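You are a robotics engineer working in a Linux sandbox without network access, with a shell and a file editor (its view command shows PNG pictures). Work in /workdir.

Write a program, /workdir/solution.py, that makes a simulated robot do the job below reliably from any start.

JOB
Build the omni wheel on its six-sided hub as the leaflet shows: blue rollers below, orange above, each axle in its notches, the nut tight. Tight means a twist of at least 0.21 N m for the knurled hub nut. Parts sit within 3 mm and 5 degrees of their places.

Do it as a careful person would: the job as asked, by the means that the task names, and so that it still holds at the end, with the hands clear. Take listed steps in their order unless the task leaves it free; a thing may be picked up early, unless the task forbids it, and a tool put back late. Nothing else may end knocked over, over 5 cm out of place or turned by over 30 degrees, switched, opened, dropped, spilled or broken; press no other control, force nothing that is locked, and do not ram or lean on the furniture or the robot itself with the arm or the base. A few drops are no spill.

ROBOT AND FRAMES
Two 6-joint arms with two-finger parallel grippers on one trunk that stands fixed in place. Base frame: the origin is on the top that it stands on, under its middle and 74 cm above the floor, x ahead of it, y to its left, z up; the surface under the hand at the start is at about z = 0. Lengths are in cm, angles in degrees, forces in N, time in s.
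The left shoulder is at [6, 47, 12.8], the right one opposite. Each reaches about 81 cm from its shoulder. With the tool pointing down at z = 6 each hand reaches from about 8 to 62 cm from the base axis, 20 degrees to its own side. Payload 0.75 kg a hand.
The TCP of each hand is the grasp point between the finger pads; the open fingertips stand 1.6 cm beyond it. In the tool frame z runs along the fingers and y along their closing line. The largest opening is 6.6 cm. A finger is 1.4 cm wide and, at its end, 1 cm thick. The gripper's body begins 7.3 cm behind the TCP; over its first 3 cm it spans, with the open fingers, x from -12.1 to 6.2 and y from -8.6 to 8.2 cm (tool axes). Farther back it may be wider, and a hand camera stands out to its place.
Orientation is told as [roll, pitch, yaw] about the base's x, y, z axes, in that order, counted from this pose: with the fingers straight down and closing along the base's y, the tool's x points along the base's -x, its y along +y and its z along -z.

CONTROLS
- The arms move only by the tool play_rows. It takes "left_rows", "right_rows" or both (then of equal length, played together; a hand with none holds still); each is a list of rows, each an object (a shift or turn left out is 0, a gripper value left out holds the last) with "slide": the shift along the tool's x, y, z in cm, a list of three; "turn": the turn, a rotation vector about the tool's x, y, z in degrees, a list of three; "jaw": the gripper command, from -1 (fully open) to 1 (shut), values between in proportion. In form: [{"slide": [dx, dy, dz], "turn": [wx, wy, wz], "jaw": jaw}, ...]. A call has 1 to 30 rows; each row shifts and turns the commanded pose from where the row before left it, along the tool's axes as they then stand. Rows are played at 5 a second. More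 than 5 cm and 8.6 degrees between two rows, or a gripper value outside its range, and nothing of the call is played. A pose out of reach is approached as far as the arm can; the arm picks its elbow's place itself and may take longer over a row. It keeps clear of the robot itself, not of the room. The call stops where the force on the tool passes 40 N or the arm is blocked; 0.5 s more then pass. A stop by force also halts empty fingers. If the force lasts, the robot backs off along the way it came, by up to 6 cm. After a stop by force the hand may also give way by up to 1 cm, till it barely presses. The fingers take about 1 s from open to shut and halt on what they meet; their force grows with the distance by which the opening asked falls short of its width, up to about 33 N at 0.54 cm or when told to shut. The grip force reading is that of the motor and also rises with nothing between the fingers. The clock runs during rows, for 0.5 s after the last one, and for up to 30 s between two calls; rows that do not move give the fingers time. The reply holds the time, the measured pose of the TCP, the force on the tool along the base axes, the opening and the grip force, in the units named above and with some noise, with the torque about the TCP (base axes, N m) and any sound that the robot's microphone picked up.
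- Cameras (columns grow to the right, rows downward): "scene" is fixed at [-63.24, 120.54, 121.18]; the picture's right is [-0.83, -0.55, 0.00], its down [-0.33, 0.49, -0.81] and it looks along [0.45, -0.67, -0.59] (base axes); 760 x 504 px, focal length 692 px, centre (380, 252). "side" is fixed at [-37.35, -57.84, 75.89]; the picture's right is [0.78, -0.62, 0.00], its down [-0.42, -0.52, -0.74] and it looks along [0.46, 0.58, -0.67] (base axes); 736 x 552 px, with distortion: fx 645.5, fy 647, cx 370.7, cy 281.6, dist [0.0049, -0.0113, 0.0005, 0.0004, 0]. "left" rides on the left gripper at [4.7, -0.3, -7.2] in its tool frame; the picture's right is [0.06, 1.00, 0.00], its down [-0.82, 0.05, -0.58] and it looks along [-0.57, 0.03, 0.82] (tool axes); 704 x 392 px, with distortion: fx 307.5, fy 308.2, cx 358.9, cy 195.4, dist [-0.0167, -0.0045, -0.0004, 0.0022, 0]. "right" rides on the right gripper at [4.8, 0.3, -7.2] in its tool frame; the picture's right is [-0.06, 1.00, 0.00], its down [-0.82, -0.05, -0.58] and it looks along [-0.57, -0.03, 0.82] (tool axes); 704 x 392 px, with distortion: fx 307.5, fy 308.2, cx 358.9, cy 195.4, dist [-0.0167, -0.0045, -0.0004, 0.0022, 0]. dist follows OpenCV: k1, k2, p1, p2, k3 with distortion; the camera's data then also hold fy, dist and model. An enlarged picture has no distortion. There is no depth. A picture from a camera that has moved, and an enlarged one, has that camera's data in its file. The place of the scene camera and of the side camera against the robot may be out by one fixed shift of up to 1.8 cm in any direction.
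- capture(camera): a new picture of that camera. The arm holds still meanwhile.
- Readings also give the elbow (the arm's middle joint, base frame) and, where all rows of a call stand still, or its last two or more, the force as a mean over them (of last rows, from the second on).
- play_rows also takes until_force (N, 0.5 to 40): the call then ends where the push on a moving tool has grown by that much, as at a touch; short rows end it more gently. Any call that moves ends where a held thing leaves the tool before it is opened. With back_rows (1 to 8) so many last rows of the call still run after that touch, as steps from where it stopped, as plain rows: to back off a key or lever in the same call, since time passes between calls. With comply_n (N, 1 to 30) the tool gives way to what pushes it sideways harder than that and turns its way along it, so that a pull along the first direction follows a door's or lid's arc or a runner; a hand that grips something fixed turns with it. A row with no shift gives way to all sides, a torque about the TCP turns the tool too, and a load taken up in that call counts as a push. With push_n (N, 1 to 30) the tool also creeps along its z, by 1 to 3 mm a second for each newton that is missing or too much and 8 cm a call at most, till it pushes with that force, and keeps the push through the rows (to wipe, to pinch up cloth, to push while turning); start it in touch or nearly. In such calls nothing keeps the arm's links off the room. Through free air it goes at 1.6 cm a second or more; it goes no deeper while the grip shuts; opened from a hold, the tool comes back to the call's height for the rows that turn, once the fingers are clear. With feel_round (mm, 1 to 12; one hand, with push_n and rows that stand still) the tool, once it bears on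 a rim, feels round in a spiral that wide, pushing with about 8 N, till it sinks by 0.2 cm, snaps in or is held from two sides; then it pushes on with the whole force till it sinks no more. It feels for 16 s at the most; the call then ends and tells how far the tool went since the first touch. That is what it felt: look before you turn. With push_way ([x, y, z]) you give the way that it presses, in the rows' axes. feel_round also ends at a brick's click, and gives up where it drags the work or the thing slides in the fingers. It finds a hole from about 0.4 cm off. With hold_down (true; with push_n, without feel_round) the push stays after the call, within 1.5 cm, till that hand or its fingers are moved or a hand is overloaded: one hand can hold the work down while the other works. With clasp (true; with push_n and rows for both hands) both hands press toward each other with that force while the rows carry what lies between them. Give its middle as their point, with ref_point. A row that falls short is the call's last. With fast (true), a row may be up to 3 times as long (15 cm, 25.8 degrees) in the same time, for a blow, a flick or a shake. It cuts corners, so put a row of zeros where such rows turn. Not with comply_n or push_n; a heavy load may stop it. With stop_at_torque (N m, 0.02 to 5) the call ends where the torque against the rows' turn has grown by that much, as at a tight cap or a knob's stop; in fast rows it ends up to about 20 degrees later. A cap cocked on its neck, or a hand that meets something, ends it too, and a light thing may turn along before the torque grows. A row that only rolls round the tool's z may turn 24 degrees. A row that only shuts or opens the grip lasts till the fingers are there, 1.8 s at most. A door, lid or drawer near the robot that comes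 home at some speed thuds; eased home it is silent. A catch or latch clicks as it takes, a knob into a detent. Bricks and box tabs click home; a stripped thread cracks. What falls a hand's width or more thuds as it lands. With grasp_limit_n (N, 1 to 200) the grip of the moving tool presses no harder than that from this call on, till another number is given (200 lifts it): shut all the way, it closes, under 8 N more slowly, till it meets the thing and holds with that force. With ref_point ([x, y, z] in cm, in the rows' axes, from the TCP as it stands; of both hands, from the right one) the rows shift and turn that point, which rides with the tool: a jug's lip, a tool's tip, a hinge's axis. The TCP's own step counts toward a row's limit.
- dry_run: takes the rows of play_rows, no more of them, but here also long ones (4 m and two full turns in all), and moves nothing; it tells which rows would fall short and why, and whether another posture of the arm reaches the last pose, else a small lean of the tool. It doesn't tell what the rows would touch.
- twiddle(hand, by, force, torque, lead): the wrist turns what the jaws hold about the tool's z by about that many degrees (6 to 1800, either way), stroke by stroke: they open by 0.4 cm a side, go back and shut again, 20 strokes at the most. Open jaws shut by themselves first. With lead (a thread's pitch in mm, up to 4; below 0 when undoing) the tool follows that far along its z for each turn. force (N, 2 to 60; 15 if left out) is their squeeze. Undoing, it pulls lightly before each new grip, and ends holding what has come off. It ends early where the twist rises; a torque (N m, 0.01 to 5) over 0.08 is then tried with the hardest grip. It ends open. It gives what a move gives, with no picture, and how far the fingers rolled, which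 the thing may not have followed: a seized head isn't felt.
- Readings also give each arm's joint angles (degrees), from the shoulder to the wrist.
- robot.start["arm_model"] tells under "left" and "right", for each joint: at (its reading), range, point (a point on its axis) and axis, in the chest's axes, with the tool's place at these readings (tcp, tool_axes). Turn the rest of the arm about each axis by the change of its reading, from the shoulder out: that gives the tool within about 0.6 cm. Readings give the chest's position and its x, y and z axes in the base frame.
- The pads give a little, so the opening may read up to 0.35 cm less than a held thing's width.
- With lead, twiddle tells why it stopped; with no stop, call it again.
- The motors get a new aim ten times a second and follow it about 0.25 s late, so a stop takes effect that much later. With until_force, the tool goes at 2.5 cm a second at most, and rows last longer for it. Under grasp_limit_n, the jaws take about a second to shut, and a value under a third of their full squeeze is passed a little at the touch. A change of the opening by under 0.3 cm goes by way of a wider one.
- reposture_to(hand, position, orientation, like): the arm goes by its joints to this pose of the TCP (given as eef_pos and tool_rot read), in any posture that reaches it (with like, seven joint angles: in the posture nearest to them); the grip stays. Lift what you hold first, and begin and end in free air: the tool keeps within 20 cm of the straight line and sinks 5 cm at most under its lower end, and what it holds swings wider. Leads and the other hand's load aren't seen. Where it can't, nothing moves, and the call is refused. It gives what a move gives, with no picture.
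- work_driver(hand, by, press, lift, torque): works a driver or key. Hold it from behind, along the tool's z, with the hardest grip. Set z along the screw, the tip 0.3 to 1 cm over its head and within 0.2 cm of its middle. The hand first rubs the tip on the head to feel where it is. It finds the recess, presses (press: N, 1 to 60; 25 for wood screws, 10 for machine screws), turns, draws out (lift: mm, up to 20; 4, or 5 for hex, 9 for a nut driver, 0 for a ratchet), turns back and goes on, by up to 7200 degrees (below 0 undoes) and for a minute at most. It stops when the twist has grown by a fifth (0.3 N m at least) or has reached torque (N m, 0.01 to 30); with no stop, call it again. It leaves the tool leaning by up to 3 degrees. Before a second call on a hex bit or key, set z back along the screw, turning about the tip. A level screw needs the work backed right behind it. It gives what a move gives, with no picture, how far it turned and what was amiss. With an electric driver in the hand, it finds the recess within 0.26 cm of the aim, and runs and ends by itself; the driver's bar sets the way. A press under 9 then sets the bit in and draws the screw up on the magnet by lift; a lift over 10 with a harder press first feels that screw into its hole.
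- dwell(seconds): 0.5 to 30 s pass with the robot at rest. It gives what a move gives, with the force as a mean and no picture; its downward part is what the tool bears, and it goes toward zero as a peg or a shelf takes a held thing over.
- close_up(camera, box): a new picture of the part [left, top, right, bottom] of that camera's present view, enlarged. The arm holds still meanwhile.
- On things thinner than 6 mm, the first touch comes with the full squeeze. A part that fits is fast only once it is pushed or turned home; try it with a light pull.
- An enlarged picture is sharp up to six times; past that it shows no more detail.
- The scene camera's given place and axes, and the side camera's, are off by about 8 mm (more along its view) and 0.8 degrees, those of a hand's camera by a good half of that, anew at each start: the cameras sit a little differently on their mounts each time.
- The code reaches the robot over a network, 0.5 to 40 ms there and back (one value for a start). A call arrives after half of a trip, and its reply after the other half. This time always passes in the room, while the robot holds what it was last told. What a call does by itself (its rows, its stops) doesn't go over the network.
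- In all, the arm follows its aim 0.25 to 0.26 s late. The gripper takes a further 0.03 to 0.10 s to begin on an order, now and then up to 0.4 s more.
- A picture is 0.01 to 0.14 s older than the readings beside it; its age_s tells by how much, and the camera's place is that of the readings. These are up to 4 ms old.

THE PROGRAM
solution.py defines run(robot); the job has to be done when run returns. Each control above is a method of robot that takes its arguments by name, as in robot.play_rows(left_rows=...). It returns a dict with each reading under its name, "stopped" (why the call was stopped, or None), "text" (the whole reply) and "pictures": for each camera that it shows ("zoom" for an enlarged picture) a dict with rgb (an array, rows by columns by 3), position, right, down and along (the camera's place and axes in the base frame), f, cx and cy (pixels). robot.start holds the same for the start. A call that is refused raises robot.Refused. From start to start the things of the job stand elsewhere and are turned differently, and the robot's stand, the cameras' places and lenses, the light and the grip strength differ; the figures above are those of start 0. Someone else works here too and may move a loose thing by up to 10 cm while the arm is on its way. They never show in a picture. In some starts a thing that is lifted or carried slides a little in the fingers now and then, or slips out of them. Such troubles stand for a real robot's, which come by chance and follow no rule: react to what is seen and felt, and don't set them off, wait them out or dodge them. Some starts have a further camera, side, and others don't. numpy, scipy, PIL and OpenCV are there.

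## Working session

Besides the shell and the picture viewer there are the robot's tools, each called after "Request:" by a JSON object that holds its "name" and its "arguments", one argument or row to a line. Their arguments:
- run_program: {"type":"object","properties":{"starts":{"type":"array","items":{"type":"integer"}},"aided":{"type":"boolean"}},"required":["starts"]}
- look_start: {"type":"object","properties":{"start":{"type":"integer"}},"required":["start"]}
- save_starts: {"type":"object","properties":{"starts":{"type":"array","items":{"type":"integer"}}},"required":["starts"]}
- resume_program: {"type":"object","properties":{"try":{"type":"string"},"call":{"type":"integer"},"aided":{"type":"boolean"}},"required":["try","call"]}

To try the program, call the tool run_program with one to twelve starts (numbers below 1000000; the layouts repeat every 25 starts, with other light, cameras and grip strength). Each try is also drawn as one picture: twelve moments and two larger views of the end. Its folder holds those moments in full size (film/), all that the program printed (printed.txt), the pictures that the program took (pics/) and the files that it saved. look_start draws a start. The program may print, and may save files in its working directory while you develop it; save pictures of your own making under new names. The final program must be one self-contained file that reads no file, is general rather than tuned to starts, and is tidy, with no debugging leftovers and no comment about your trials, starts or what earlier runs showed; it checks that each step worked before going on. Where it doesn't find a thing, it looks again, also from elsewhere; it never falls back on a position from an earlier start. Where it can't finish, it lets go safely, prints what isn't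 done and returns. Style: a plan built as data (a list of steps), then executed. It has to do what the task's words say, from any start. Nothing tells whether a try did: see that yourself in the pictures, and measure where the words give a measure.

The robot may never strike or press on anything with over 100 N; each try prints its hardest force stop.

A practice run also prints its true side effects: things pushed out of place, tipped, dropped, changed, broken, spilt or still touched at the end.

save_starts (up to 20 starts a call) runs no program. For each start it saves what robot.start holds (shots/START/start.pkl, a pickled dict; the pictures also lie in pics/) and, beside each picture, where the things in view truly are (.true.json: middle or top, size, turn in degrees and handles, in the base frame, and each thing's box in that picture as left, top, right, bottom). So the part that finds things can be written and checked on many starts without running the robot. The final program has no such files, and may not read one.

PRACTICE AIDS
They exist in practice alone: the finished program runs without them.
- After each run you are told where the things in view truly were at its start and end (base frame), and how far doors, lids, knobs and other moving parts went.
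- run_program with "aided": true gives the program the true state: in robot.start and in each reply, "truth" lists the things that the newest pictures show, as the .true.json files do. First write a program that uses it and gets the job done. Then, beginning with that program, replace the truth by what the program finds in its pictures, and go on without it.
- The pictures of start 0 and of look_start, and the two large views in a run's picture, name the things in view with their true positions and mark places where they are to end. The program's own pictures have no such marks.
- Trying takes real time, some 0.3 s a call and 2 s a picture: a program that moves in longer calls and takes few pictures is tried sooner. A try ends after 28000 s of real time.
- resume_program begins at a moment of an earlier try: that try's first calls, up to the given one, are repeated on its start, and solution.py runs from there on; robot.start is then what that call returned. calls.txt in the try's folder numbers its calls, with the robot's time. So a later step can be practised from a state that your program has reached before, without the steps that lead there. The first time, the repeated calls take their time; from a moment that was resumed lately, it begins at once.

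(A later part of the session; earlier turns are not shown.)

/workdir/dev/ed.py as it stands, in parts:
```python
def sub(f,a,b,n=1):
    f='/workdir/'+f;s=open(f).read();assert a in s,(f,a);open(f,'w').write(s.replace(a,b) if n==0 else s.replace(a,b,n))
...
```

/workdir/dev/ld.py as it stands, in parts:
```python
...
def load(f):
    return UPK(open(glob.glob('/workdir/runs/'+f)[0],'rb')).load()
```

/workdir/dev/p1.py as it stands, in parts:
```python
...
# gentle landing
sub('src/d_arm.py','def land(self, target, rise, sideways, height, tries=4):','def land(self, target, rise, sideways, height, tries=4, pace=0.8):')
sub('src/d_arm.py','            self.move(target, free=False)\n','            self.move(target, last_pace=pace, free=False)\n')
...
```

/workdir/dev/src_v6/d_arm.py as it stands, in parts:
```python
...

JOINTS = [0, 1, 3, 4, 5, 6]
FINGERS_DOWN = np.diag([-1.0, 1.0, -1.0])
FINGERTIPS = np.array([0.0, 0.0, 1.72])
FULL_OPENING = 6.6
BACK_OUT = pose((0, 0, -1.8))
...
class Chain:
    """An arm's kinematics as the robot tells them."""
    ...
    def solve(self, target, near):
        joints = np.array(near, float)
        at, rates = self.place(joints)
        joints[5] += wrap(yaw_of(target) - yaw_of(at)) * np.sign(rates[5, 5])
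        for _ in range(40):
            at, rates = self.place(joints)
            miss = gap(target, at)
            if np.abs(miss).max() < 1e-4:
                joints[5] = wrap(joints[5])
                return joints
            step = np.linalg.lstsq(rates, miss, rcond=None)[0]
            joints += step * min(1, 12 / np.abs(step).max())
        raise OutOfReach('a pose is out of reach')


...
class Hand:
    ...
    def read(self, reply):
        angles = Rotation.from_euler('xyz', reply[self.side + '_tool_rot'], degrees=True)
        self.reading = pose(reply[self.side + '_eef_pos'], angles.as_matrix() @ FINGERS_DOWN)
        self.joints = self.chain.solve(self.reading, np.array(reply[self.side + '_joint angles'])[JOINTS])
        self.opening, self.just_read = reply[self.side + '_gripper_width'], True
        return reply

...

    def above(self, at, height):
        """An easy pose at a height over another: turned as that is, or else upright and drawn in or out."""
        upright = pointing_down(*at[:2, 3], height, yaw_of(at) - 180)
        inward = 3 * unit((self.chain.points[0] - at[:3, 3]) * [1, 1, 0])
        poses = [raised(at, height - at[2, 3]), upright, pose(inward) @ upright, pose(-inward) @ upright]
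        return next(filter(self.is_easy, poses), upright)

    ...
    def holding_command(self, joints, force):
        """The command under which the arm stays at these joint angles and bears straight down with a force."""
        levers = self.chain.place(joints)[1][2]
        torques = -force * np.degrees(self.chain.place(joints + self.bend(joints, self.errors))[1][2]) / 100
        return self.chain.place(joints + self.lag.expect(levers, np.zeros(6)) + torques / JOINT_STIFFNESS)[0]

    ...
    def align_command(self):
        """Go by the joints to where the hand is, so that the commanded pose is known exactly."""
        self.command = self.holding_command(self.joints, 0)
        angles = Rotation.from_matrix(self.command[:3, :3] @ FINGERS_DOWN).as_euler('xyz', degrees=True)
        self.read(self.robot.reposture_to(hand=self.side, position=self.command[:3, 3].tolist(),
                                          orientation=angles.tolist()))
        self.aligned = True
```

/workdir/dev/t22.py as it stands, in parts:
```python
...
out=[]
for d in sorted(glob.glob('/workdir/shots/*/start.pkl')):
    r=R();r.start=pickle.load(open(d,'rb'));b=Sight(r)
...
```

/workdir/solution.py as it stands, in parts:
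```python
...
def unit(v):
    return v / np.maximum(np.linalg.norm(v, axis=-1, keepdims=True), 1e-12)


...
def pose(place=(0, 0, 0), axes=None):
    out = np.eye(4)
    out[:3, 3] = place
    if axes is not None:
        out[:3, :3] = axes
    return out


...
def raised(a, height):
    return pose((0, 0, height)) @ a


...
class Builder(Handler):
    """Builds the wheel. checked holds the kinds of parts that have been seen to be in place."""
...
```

Request:
{"name": "save_starts", "arguments": {
  "starts": [260,261,262,263,264,265,266,267,268,269,270,271,272,273,274,275,276,277,278,279]
}}

```text
shots/260: start.pkl, pics/000_scene.true.json, pics/000_right.true.json, pics/000_left.true.json, pics/000_side.true.json
shots/261: start.pkl, pics/000_scene.true.json, pics/000_right.true.json, pics/000_left.true.json, pics/000_side.true.json
shots/262: start.pkl, pics/000_scene.true.json, pics/000_right.true.json, pics/000_left.true.json, pics/000_side.true.json
shots/263: start.pkl, pics/000_scene.true.json, pics/000_right.true.json, pics/000_left.true.json, pics/000_side.true.json
shots/264: start.pkl, pics/000_scene.true.json, pics/000_right.true.json, pics/000_left.true.json, pics/000_side.true.json
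shots/265: start.pkl, pics/000_scene.true.json, pics/000_right.true.json, pics/000_left.true.json, pics/000_side.true.json
shots/266: start.pkl, pics/000_scene.true.json, pics/000_right.true.json, pics/000_left.true.json, pics/000_side.true.json
shots/267: start.pkl, pics/000_scene.true.json, pics/000_right.true.json, pics/000_left.true.json, pics/000_side.true.json
shots/268: start.pkl, pics/000_scene.true.json, pics/000_right.true.json, pics/000_left.true.json, pics/000_side.true.json
shots/269: start.pkl, pics/000_scene.true.json, pics/000_right.true.json, pics/000_left.true.json, pics/000_side.true.json
shots/270: start.pkl, pics/000_scene.true.json, pics/000_right.true.json, pics/000_left.true.json, pics/000_side.true.json
shots/271: start.pkl, pics/000_scene.true.json, pics/000_right.true.json, pics/000_left.true.json, pics/000_side.true.json
shots/272: start.pkl, pics/000_scene.true.json, pics/000_right.true.json, pics/000_left.true.json, pics/000_side.true.json
shots/273: start.pkl, pics/000_scene.true.json, pics/000_right.true.json, pics/000_left.true.json, pics/000_side.true.json
shots/274: start.pkl, pics/000_scene.true.json, pics/000_right.true.json, pics/000_left.true.json, pics/000_side.true.json
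shots/275: start.pkl, pics/000_scene.true.json, pics/000_right.true.json, pics/000_left.true.json, pics/000_side.true.json
shots/276: start.pkl, pics/000_scene.true.json, pics/000_right.true.json, pics/000_left.true.json, pics/000_side.true.json
shots/277: start.pkl, pics/000_scene.true.json, pics/000_right.true.json, pics/000_left.true.json, pics/000_side.true.json
shots/278: start.pkl, pics/000_scene.true.json, pics/000_right.true.json, pics/000_left.true.json, pics/000_side.true.json
shots/279: start.pkl, pics/000_scene.true.json, pics/000_right.true.json, pics/000_left.true.json, pics/000_side.true.json
```

```bash
cd /workdir; cat > dev/postures.py <<'E'
import pickle,glob,numpy as np
np.set_printoptions(precision=1,suppress=True,linewidth=200)
L=[];R=[]
for s in sorted(int(p.split('/')[1]) for p in glob.glob('shots/*/start.pkl')):
    d=pickle.load(open(f'shots/{s}/start.pkl','rb'))
    l=np.r_[d['left_eef_pos'],d['left_joint angles']]; r=np.r_[d['right_eef_pos'],d['right_joint angles']]
    R.append(r)
    if l[1]<40: print(s,s%25,l)
    else: L.append(l)
for A in (L,R): print(len(A),'\n',np.min(A,0),'\n',np.max(A,0))
E
python dev/postures.py
```

```text
1 1 [ 28.8  -0.3  21.6  64.3  44.1   0.   23.7   0.  113.5  63.7]
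12 12 [ 28.8  -0.3  21.6  64.3  43.9   0.   24.1   0.  113.3  63.8]
21 21 [ 28.8  -0.5  21.6  64.4  46.1   0.   20.    0.  115.3  63.9]
24 24 [ 28.7   1.9  21.6  63.3  34.4   0.   41.4   0.1 105.6  62.7]
59 9 [ 28.8  -0.8  21.3  64.5  49.7   0.   13.4   0.  118.5  63.9]
134 9 [ 28.8  -0.7  21.9  64.4  47.5   0.   16.6   0.1 116.7  63.9]
200 0 [ 28.8  -0.3  21.5  64.2  44.1   0.   23.9   0.1 113.4  63.8]
204 4 [ 28.7  -0.3  21.5  64.3  44.3   0.   23.5   0.1 113.7  63.8]
205 5 [ 28.8  -0.1  21.5  64.2  43.    0.   25.8   0.  112.5  63.7]
209 9 [ 28.7   0.9  21.5  63.8  38.1   0.   34.9   0.  108.4  63.2]
219 19 [ 28.8  -0.7  21.5  64.5  48.9   0.   14.5   0.2 117.9  64. ]
224 24 [ 28.7  -0.   21.5  64.2  42.3   0.   27.2   0.1 111.9  63.6]
234 9 [ 28.7   0.8  21.5  63.8  38.5   0.   34.1   0.  108.8  63.2]
241 16 [ 28.7  -0.7  21.5  64.5  48.8   0.   14.7   0.  117.9  64. ]
249 24 [ 28.7   0.9  21.6  63.8  38.2   0.   34.7   0.1 108.5  63.2]
259 9 [ 28.7   1.7  21.5  63.4  34.9   0.   40.5   0.  105.9  62.8]
260 10 [ 28.9  -0.4  21.9  64.3  44.8   0.   21.7  -0.1 114.1  63.8]
266 16 [ 28.7  -0.8  21.4  64.5  49.7   0.   13.    0.  118.7  64. ]
271 21 [ 28.8  -0.   21.5  64.1  42.5   0.   26.7   0.1 112.1  63.6]
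274 24 [ 28.7   0.7  21.5  63.8  39.1   0.   33.2   0.1 109.2  63.3]
88 
 [39.4 46.8 20.2 -0.3 -3.9  0.  80.1 -0.2 85.5 -0.4] 
 [ 39.6  47.2  29.4   0.3  -2.3   0.   99.5   0.1 103.5   0.3]
108 
 [ 24.9 -48.7  21.8  -3.8 -28.1   0.   74.   -0.2  89.9  -4.4] 
 [ 42.1 -28.   35.   37.2   3.2   0.  111.6   0.1 113.7  36.9]
```

```bash
cd /workdir/dev && cat ed.py | head -20; cat > p_stretch.py <<'E'
from ed import *
f='src/d_arm.py'
sub(f,"""JOINTS = [0, 1, 3, 4, 5, 6]
""","""JOINTS = [0, 1, 3, 4, 5, 6]
# below this angle of the elbow the arm is so straight that a pose no longer tells the joints
ELBOW, STRETCHED = 2, 20.0
""")
sub(f,"""        joints = np.array(near, float)
        at, rates""","""        joints = np.array(near, float)
        joints[ELBOW] = max(joints[ELBOW], STRETCHED)
        at, rates""")
sub(f,"""        self.joints = self.chain.solve(self.reading, np.array(reply[self.side + '_joint angles'])[JOINTS])
""","""        joints = np.array(reply[self.side + '_joint angles'])[JOINTS]
        self.joints = joints if joints[ELBOW] < STRETCHED else self.chain.solve(self.reading, joints)
""")
sub(f,"""    def above(self, at, height):
""","""    def drawn_in(self, at, distance):
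        \"\"\"A pose shifted level toward the shoulder.\"\"\"
        return pose(distance * unit((self.chain.points[0] - at[:3, 3]) * [1, 1, 0])) @ at

    def above(self, at, height):
""")
sub(f,"""        inward = 3 * unit((self.chain.points[0] - at[:3, 3]) * [1, 1, 0])
        poses = [raised(at, height - at[2, 3]), upright, pose(inward) @ upright, pose(-inward) @ upright]
""","""        poses = [raised(at, height - at[2, 3]), upright, self.drawn_in(upright, 3), self.drawn_in(upright, -3)]
""")
sub(f,"""        \"\"\"Go by the joints to where the hand is, so that the commanded pose is known exactly.\"\"\"
        self.command = self.holding_command(self.joints, 0)
""","""        \"\"\"Go by the joints to where the hand is, drawn in if the arm is stretched, so that the command is known.\"\"\"
        joints = self.joints
        if joints[ELBOW] < STRETCHED:
            joints = self.chain.solve(self.drawn_in(self.reading, 3), joints)
        self.command = self.holding_command(joints, 0)
""")
sub(f,"""orientation=angles.tolist()))""","""orientation=angles.tolist(), like=np.insert(joints, ELBOW, 0).tolist()))""")
E
python p_stretch.py && cd .. && diff -r dev/src_v6 src; cat src/*.py > solution.py; python dev/lint.py | grep -v "unused local"
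cat > dev/t_starts.py <<'E'
import pickle,glob,numpy as np,runpy,copy
np.set_printoptions(precision=1,suppress=True,linewidth=200)
S=runpy.run_path('/workdir/solution.py'); globals().update(S)
class Fake:
    class Refused(Exception): pass
    def __init__(s,d): s.start=d; s.now=dict(d); s.chains={k:Chain(d,k) for k in('left','right')}
    def reposture_to(s,hand,position,orientation,like):
        at=pose(position,Rotation.from_euler('xyz',orientation,degrees=True).as_matrix()@FINGERS_DOWN)
        j=s.chains[hand].solve(at,np.array(like)[JOINTS])
        s.now.update({hand+'_eef_pos':position,hand+'_tool_rot':orientation,hand+'_joint angles':np.insert(j,2,0)})
        return s.now
bad=0
for p in sorted(glob.glob('/workdir/shots/*/start.pkl')):
    d=pickle.load(open(p,'rb'))
    try:
        job=Builder(Fake(d)); e=job.hands[0].joints[2]
        for h in job.hands: h.align_command()
        if e<20: print(p.split('/')[-2],e,job.hands[0].joints,job.hands[0].reading[:3,3])
    except Exception as x: bad+=1; print(p,repr(x))
print('bad',bad)
E
python dev/t_starts.py
```

```text
def sub(f,a,b,n=1):
    f='/workdir/'+f;s=open(f).read();assert a in s,(f,a);open(f,'w').write(s.replace(a,b) if n==0 else s.replace(a,b,n))
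def between(f,a,b,new):
    f='/workdir/'+f;s=open(f).read();i=s.index(a);j=s.index(b,i) if b else len(s);open(f,'w').write(s[:i]+new+s[j:])
diff -r dev/src_v6/d_arm.py src/d_arm.py
17a18,19
> # below this angle of the elbow the arm is so straight that a pose no longer tells the joints
> ELBOW, STRETCHED = 2, 20.0
60a63
>         joints[ELBOW] = max(joints[ELBOW], STRETCHED)
117c120,121
<         self.joints = self.chain.solve(self.reading, np.array(reply[self.side + '_joint angles'])[JOINTS])
---
>         joints = np.array(reply[self.side + '_joint angles'])[JOINTS]
>         self.joints = joints if joints[ELBOW] < STRETCHED else self.chain.solve(self.reading, joints)
222a227,230
>     def drawn_in(self, at, distance):
>         """A pose shifted level toward the shoulder."""
>         return pose(distance * unit((self.chain.points[0] - at[:3, 3]) * [1, 1, 0])) @ at
> 
226,227c234
<         inward = 3 * unit((self.chain.points[0] - at[:3, 3]) * [1, 1, 0])
<         poses = [raised(at, height - at[2, 3]), upright, pose(inward) @ upright, pose(-inward) @ upright]
---
>         poses = [raised(at, height - at[2, 3]), upright, self.drawn_in(upright, 3), self.drawn_in(upright, -3)]
294,295c301,305
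<         """Go by the joints to where the hand is, so that the commanded pose is known exactly."""
<         self.command = self.holding_command(self.joints, 0)
---
>         """Go by the joints to where the hand is, drawn in if the arm is stretched, so that the command is known."""
>         joints = self.joints
>         if joints[ELBOW] < STRETCHED:
>             joints = self.chain.solve(self.drawn_in(self.reading, 3), joints)
>         self.command = self.holding_command(joints, 0)
298c308
<                                           orientation=angles.tolist()))
---
>                                           orientation=angles.tolist(), like=np.insert(joints, ELBOW, 0).tolist()))
1970 lines
134 16.6 [ 64.5  30.9  44.9   0.  103.6  63.9] [27.5  2.1 22.9]
21 19.678669775939643 [ 64.4  30.9  45.6   0.1 103.5  63.8] [27.5  2.2 22.6]
219 14.5 [ 64.4  31.3  44.8   0.2 103.8  63.9] [27.5  2.  22.5]
241 14.7 [ 64.5  31.5  44.6   0.  103.9  64. ] [27.4  2.  22.5]
266 13.0 [ 64.5  31.6  44.6   0.  104.   64. ] [27.4  2.  22.4]
59 13.4 [ 64.5  31.7  44.5   0.1 103.9  63.9] [27.5  1.9 22.3]
bad 0
```

Request:
{"name": "run_program", "arguments": {
  "starts": [59,266,219,241,134,260]
}}

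```text
start 59: the program ran to its end; ended at 910 s after 818 calls; force stops 0; side effects: none; picture: runs/059_start59/film.png
truly, at the start (base frame, cm): six-sided hub middle [20.2, 3.7, 3.5], turned -75.0 degrees; lower carrier middle [15.5, 17.2, 1.2], turned -90.0 degrees; middle carrier middle [19.2, -12.7, 1.6], turned -86.0 degrees; star cover middle [20.1, -25.3, 0.8], turned -86.0 degrees; blue roller middle [1.9, 30.1, 1.5], turned -90.0 degrees; blue roller middle [1.9, 23.1, 1.5], turned -90.0 degrees; blue roller middle [1.9, 16.1, 1.5], turned -90.0 degrees; blue roller middle [6.7, 30.0, 1.5], turned -90.0 degrees; blue roller middle [6.7, 23.0, 1.5], turned -90.0 degrees; blue roller middle [6.7, 16.0, 1.5], turned -90.0 degrees; orange roller middle [5.6, -12.9, 1.5], turned -86.0 degrees; orange roller middle [6.1, -19.9, 1.5], turned -86.0 degrees; orange roller middle [6.6, -26.9, 1.5], turned -86.0 degrees; orange roller middle [10.4, -12.6, 1.5], turned -86.0 degrees; orange roller middle [10.9, -19.6, 1.5], turned -86.0 degrees; orange roller middle [11.4, -26.6, 1.5], turned -86.0 degrees
truly, at the end (base frame, cm): six-sided hub middle [17.3, 1.2, 3.5], turned 127.0 degrees; lower carrier middle [17.3, 1.3, 1.6], turned 128.0 degrees; middle carrier middle [17.3, 1.2, 3.6], turned 127.0 degrees; star cover middle [17.3, 1.2, 5.3], turned -113.0 degrees; blue roller middle [18.9, 4.9, 2.0], turned 158.0 degrees; blue roller middle [14.8, 4.4, 2.0], turned 37.0 degrees; blue roller middle [19.7, -1.9, 2.0], turned 37.0 degrees; blue roller middle [15.8, -2.4, 2.0], turned 158.0 degrees; blue roller middle [21.2, 1.7, 2.0], turned 97.0 degrees; blue roller middle [13.4, 0.7, 2.0], turned 98.0 degrees; orange roller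 middle [13.6, 2.7, 4.4], turned 67.0 degrees; orange roller middle [20.4, 3.6, 4.4], turned 127.0 degrees; orange roller middle [17.8, -2.8, 4.4], turned -172.0 degrees; orange roller middle [14.1, -1.2, 4.4], turned 127.0 degrees; orange roller middle [21.0, -0.3, 4.4], turned 67.0 degrees; orange roller middle [16.8, 5.1, 4.4], turned -173.0 degrees
The wheel is built and its nut is tight.

start 266: the program ran to its end; ended at 1000 s after 953 calls; force stops 0; side effects: none; picture: runs/059_start266/film.png
truly, at the start (base frame, cm): six-sided hub middle [20.8, 1.8, 3.5], turned -63.0 degrees; lower carrier middle [15.1, 20.7, 1.2], turned -87.0 degrees; middle carrier middle [18.1, -15.2, 1.6], turned -87.0 degrees; star cover middle [18.7, -27.8, 0.8], turned -87.0 degrees; blue roller middle [1.0, 32.9, 1.5], turned -87.0 degrees; blue roller middle [1.3, 25.9, 1.5], turned -87.0 degrees; blue roller middle [1.6, 18.9, 1.5], turned -87.0 degrees; blue roller middle [5.8, 33.1, 1.5], turned -87.0 degrees; blue roller middle [6.1, 26.1, 1.5], turned -87.0 degrees; blue roller middle [6.4, 19.1, 1.5], turned -87.0 degrees; orange roller middle [4.5, -15.1, 1.5], turned -87.0 degrees; orange roller middle [4.8, -22.1, 1.5], turned -87.0 degrees; orange roller middle [5.1, -29.1, 1.5], turned -87.0 degrees; orange roller middle [9.3, -14.9, 1.5], turned -87.0 degrees; orange roller middle [9.6, -21.9, 1.5], turned -87.0 degrees; orange roller middle [9.9, -28.9, 1.5], turned -87.0 degrees
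truly, at the end (base frame, cm): six-sided hub middle [15.7, 1.6, 3.5], turned 59.0 degrees; lower carrier middle [15.6, 1.6, 1.6], turned 59.0 degrees; middle carrier middle [15.6, 1.6, 3.6], turned 60.0 degrees; star cover middle [15.6, 1.6, 5.3], turned -121.0 degrees; blue roller middle [17.7, 5.1, 2.0], turned -31.0 degrees; blue roller middle [11.7, 1.7, 2.0], turned -91.0 degrees; blue roller middle [13.7, 5.1, 2.0], turned 29.0 degrees; blue roller middle [13.6, -1.8, 2.0], turned -31.0 degrees; blue roller middle [17.6, -1.8, 2.0], turned 29.0 degrees; blue roller middle [19.6, 1.6, 2.0], turned 89.0 degrees; orange roller middle [19.1, 3.6, 4.4], turned 120.0 degrees; orange roller middle [12.2, -0.4, 4.4], turned -60.0 degrees; orange roller middle [15.7, -2.3, 4.4], turned 0.0 degrees; orange roller middle [19.1, -0.3, 4.4], turned 59.0 degrees; orange roller middle [12.2, 3.7, 4.4], turned 60.0 degrees; orange roller middle [15.7, 5.6, 4.4], turned 0.0 degrees
put on the lower carrier: the wheel is no longer where it was
The wheel is built and its nut is tight.

start 219: the program ran to its end; ended at 1038 s after 1008 calls; force stops 0; side effects: none; picture: runs/059_start219/film.png
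truly, at the start (base frame, cm): six-sided hub middle [15.2, -1.6, 3.5], turned -66.0 degrees; lower carrier middle [19.1, 17.1, 1.2], turned -88.0 degrees; middle carrier middle [19.0, -17.9, 1.6], turned -87.0 degrees; star cover middle [19.6, -30.4, 0.8], turned -87.0 degrees; blue roller middle [4.9, 29.3, 1.5], turned -88.0 degrees; blue roller middle [5.2, 22.3, 1.5], turned -88.0 degrees; blue roller middle [5.5, 15.3, 1.5], turned -88.0 degrees; blue roller middle [9.7, 29.5, 1.5], turned -88.0 degrees; blue roller middle [10.0, 22.5, 1.5], turned -88.0 degrees; blue roller middle [10.3, 15.5, 1.5], turned -88.0 degrees; orange roller middle [5.4, -17.8, 1.5], turned -87.0 degrees; orange roller middle [5.7, -24.8, 1.5], turned -87.0 degrees; orange roller middle [6.1, -31.8, 1.5], turned -87.0 degrees; orange roller middle [10.2, -17.6, 1.5], turned -87.0 degrees; orange roller middle [10.5, -24.6, 1.5], turned -87.0 degrees; orange roller middle [10.9, -31.6, 1.5], turned -87.0 degrees
truly, at the end (base frame, cm): six-sided hub middle [16.0, 1.6, 3.5], turned 37.0 degrees; lower carrier middle [16.0, 1.6, 1.6], turned 37.0 degrees; middle carrier middle [16.0, 1.7, 3.6], turned 95.0 degrees; star cover middle [16.0, 1.6, 5.3], turned -84.0 degrees; blue roller middle [12.3, 3.3, 2.0], turned 66.0 degrees; blue roller middle [16.4, -2.3, 2.0], turned 7.0 degrees; blue roller middle [15.6, 5.6, 2.0], turned 6.0 degrees; blue roller middle [12.8, -0.7, 2.0], turned -54.0 degrees; blue roller middle [19.2, 4.0, 2.0], turned -53.0 degrees; blue roller middle [19.6, 0.1, 2.0], turned 67.0 degrees; orange roller middle [20.0, 2.0, 4.4], turned -85.0 degrees; orange roller middle [14.3, -1.9, 4.4], turned -25.0 degrees; orange roller middle [17.7, 5.3, 4.4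], turned 155.0 degrees; orange roller middle [12.0, 1.4, 4.4], turned 96.0 degrees; orange roller middle [13.7, 4.9, 4.4], turned 35.0 degrees; orange roller middle [18.3, -1.6, 4.4], turned 35.0 degrees
put on the lower carrier: the wheel is no longer where it was
The wheel is built and its nut is tight.

start 241: the program ran to its end; ended at 928 s after 860 calls; force stops 0; side effects: none; picture: runs/059_start241/film.png
truly, at the start (base frame, cm): six-sided hub middle [20.8, 1.8, 3.5], turned -63.0 degrees; lower carrier middle [15.1, 20.7, 1.2], turned -87.0 degrees; middle carrier middle [18.1, -15.2, 1.6], turned -87.0 degrees; star cover middle [18.7, -27.8, 0.8], turned -87.0 degrees; blue roller middle [1.0, 32.9, 1.5], turned -87.0 degrees; blue roller middle [1.3, 25.9, 1.5], turned -87.0 degrees; blue roller middle [1.6, 18.9, 1.5], turned -87.0 degrees; blue roller middle [5.8, 33.1, 1.5], turned -87.0 degrees; blue roller middle [6.1, 26.1, 1.5], turned -87.0 degrees; blue roller middle [6.4, 19.1, 1.5], turned -87.0 degrees; orange roller middle [4.5, -15.1, 1.5], turned -87.0 degrees; orange roller middle [4.8, -22.1, 1.5], turned -87.0 degrees; orange roller middle [5.1, -29.1, 1.5], turned -87.0 degrees; orange roller middle [9.3, -14.9, 1.5], turned -87.0 degrees; orange roller middle [9.6, -21.9, 1.5], turned -87.0 degrees; orange roller middle [9.9, -28.9, 1.5], turned -87.0 degrees
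truly, at the end (base frame, cm): six-sided hub middle [16.0, -1.6, 3.5], turned -82.0 degrees; lower carrier middle [16.1, -1.6, 1.6], turned -82.0 degrees; middle carrier middle [16.0, -1.6, 3.6], turned -83.0 degrees; star cover middle [16.0, -1.6, 5.3], turned -82.0 degrees; blue roller middle [12.3, -0.1, 2.0], turned -111.0 degrees; blue roller middle [19.2, 0.9, 2.0], turned 128.0 degrees; blue roller middle [19.7, -3.1, 2.0], turned -111.0 degrees; blue roller middle [15.4, 2.4, 2.0], turned -172.0 degrees; blue roller middle [16.6, -5.5, 2.0], turned -172.0 degrees; blue roller middle [12.9, -4.0, 2.0], turned -52.0 degrees; orange roller middle [12.0, -2.0, 4.4], turned -83.0 degrees; orange roller middle [14.5, -5.2, 4.4], turned -23.0 degrees; orange roller middle [17.6, 2.1, 4.4], turned -22.0 degrees; orange roller middle [20.0, -1.1, 4.4], turned -83.0 degrees; orange roller middle [18.4, -4.7, 4.4], turned -143.0 degrees; orange roller middle [13.6, 1.6, 4.4], turned -143.0 degrees
The wheel is built and its nut is tight.

start 134: the program ran to its end; ended at 951 s after 829 calls; force stops 0; side effects: none; picture: runs/059_start134/film.png
truly, at the start (base frame, cm): six-sided hub middle [20.2, 3.7, 3.5], turned -75.0 degrees; lower carrier middle [15.5, 17.2, 1.2], turned -90.0 degrees; middle carrier middle [19.2, -12.7, 1.6], turned -86.0 degrees; star cover middle [20.1, -25.3, 0.8], turned -86.0 degrees; blue roller middle [1.9, 30.1, 1.5], turned -90.0 degrees; blue roller middle [1.9, 23.1, 1.5], turned -90.0 degrees; blue roller middle [1.9, 16.1, 1.5], turned -90.0 degrees; blue roller middle [6.7, 30.0, 1.5], turned -90.0 degrees; blue roller middle [6.7, 23.0, 1.5], turned -90.0 degrees; blue roller middle [6.7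, 16.0, 1.5], turned -90.0 degrees; orange roller middle [5.6, -12.9, 1.5], turned -86.0 degrees; orange roller middle [6.1, -19.9, 1.5], turned -86.0 degrees; orange roller middle [6.6, -26.9, 1.5], turned -86.0 degrees; orange roller middle [10.4, -12.6, 1.5], turned -86.0 degrees; orange roller middle [10.9, -19.6, 1.5], turned -86.0 degrees; orange roller middle [11.4, -26.6, 1.5], turned -86.0 degrees
truly, at the end (base frame, cm): six-sided hub middle [18.2, 0.8, 3.5], turned 54.0 degrees; lower carrier middle [18.3, 0.9, 1.6], turned -7.0 degrees; middle carrier middle [18.2, 0.8, 3.6], turned 53.0 degrees; star cover middle [18.3, 0.8, 5.3], turned -69.0 degrees; blue roller middle [16.7, 4.5, 2.0], turned 23.0 degrees; blue roller middle [20.7, 4.0, 2.0], turned -37.0 degrees; blue roller middle [15.9, -2.3, 2.0], turned -37.0 degrees; blue roller middle [22.2, 0.4, 2.0], turned 83.0 degrees; blue roller middle [14.3, 1.3, 2.0], turned 83.0 degrees; blue roller middle [19.9, -2.8, 2.0], turned 23.0 degrees; orange roller middle [15.1, 3.2, 4.4], turned 53.0 degrees; orange roller middle [14.5, -0.7, 4.4], turned -67.0 degrees; orange roller middle [21.9, 2.4, 4.4], turned 112.0 degrees; orange roller middle [21.4, -1.6, 4.4], turned 53.0 degrees; orange roller middle [18.7, 4.8, 4.4], turned -8.0 degrees; orange roller middle [17.8, -3.1, 4.4], turned -7.0 degrees
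stand the hub clear: the hub is no longer where it was
The wheel is built and its nut is tight.

start 260: the program ran to its end; ended at 819 s after 749 calls; force stops 0; side effects: none; picture: runs/059_start260/film.png
truly, at the start (base frame, cm): six-sided hub middle [17.5, -0.9, 3.5], turned -86.0 degrees; lower carrier middle [20.6, 15.8, 1.2], turned -85.0 degrees; middle carrier middle [17.7, -18.1, 1.6], turned -93.0 degrees; star cover middle [17.0, -30.7, 0.8], turned -93.0 degrees; blue roller middle [5.9, 27.3, 1.5], turned -85.0 degrees; blue roller middle [6.5, 20.4, 1.5], turned -85.0 degrees; blue roller middle [7.1, 13.4, 1.5], turned -85.0 degrees; blue roller middle [10.7, 27.8, 1.5], turned -85.0 degrees; blue roller middle [11.3, 20.8, 1.5], turned -85.0 degrees; blue roller middle [11.9, 13.8, 1.5], turned -85.0 degrees; orange roller middle [4.1, -16.6, 1.5], turned -93.0 degrees; orange roller middle [3.7, -23.6, 1.5], turned -93.0 degrees; orange roller middle [3.3, -30.6, 1.5], turned -93.0 degrees; orange roller middle [8.9, -16.9, 1.5], turned -93.0 degrees; orange roller middle [8.5, -23.9, 1.5], turned -93.0 degrees; orange roller middle [8.1, -30.9, 1.5], turned -93.0 degrees
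truly, at the end (base frame, cm): six-sided hub middle [17.5, -1.2, 3.5], turned 136.0 degrees; lower carrier middle [17.5, -1.2, 1.6], turned 135.0 degrees; middle carrier middle [17.5, -1.2, 3.6], turned -105.0 degrees; star cover middle [17.5, -1.3, 5.3], turned -104.0 degrees; blue roller middle [14.6, 1.6, 2.0], turned -135.0 degrees; blue roller middle [16.5, -5.1, 2.0], turned 166.0 degrees; blue roller middle [13.6, -2.2, 2.0], turned 106.0 degrees; blue roller middle [20.3, -4.1, 2.0], turned 46.0 degrees; blue roller middle [18.4, 2.7, 2.0], turned 165.0 degrees; blue roller middle [21.3, -0.1, 2.0], turned 105.0 degrees; orange roller middle [14.8, -4.1, 4.4], turned -45.0 degrees; orange roller middle [18.6, -5.0, 4.4], turned -164.0 degrees; orange roller middle [16.4, 2.6, 4.4], turned -165.0 degrees; orange roller middle [21.4, -2.2, 4.4], turned -104.0 degrees; orange roller middle [13.6, -0.2, 4.4], turned -105.0 degrees; orange roller middle [20.2, 1.6, 4.4], turned -45.0 degrees
The wheel is built and its nut is tight.
```

```bash
cd /workdir; cat > dev/strip.py <<'E'
import sys,glob,re
from PIL import Image,ImageDraw
rows=[]
for spec in sys.argv[2:]:
    d,a,n=spec.split(':')
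    fs=sorted((int(re.search(r'/(\d+)_zoom',f).group(1)),f) for f in glob.glob(f'/workdir/runs/{d}/pics/*_zoom.png'))
    rows+=[x for x in fs if x[0]>=int(a)][:int(n)]
W=Image.new('RGB',(6*300,167*((len(rows)+5)//6)))
for k,(n,f) in enumerate(rows):
    i=Image.open(f).convert('RGB').resize((300,167)); ImageDraw.Draw(i).text((3,3),str(n),fill=(255,0,0)); W.paste(i,(300*(k%6),167*(k//6)))
W.save(sys.argv[1])
E
python dev/strip.py v/s.png 059_start266:90:18 059_start219:90:18 059_start134:90:12
```

```text
(no output)
```

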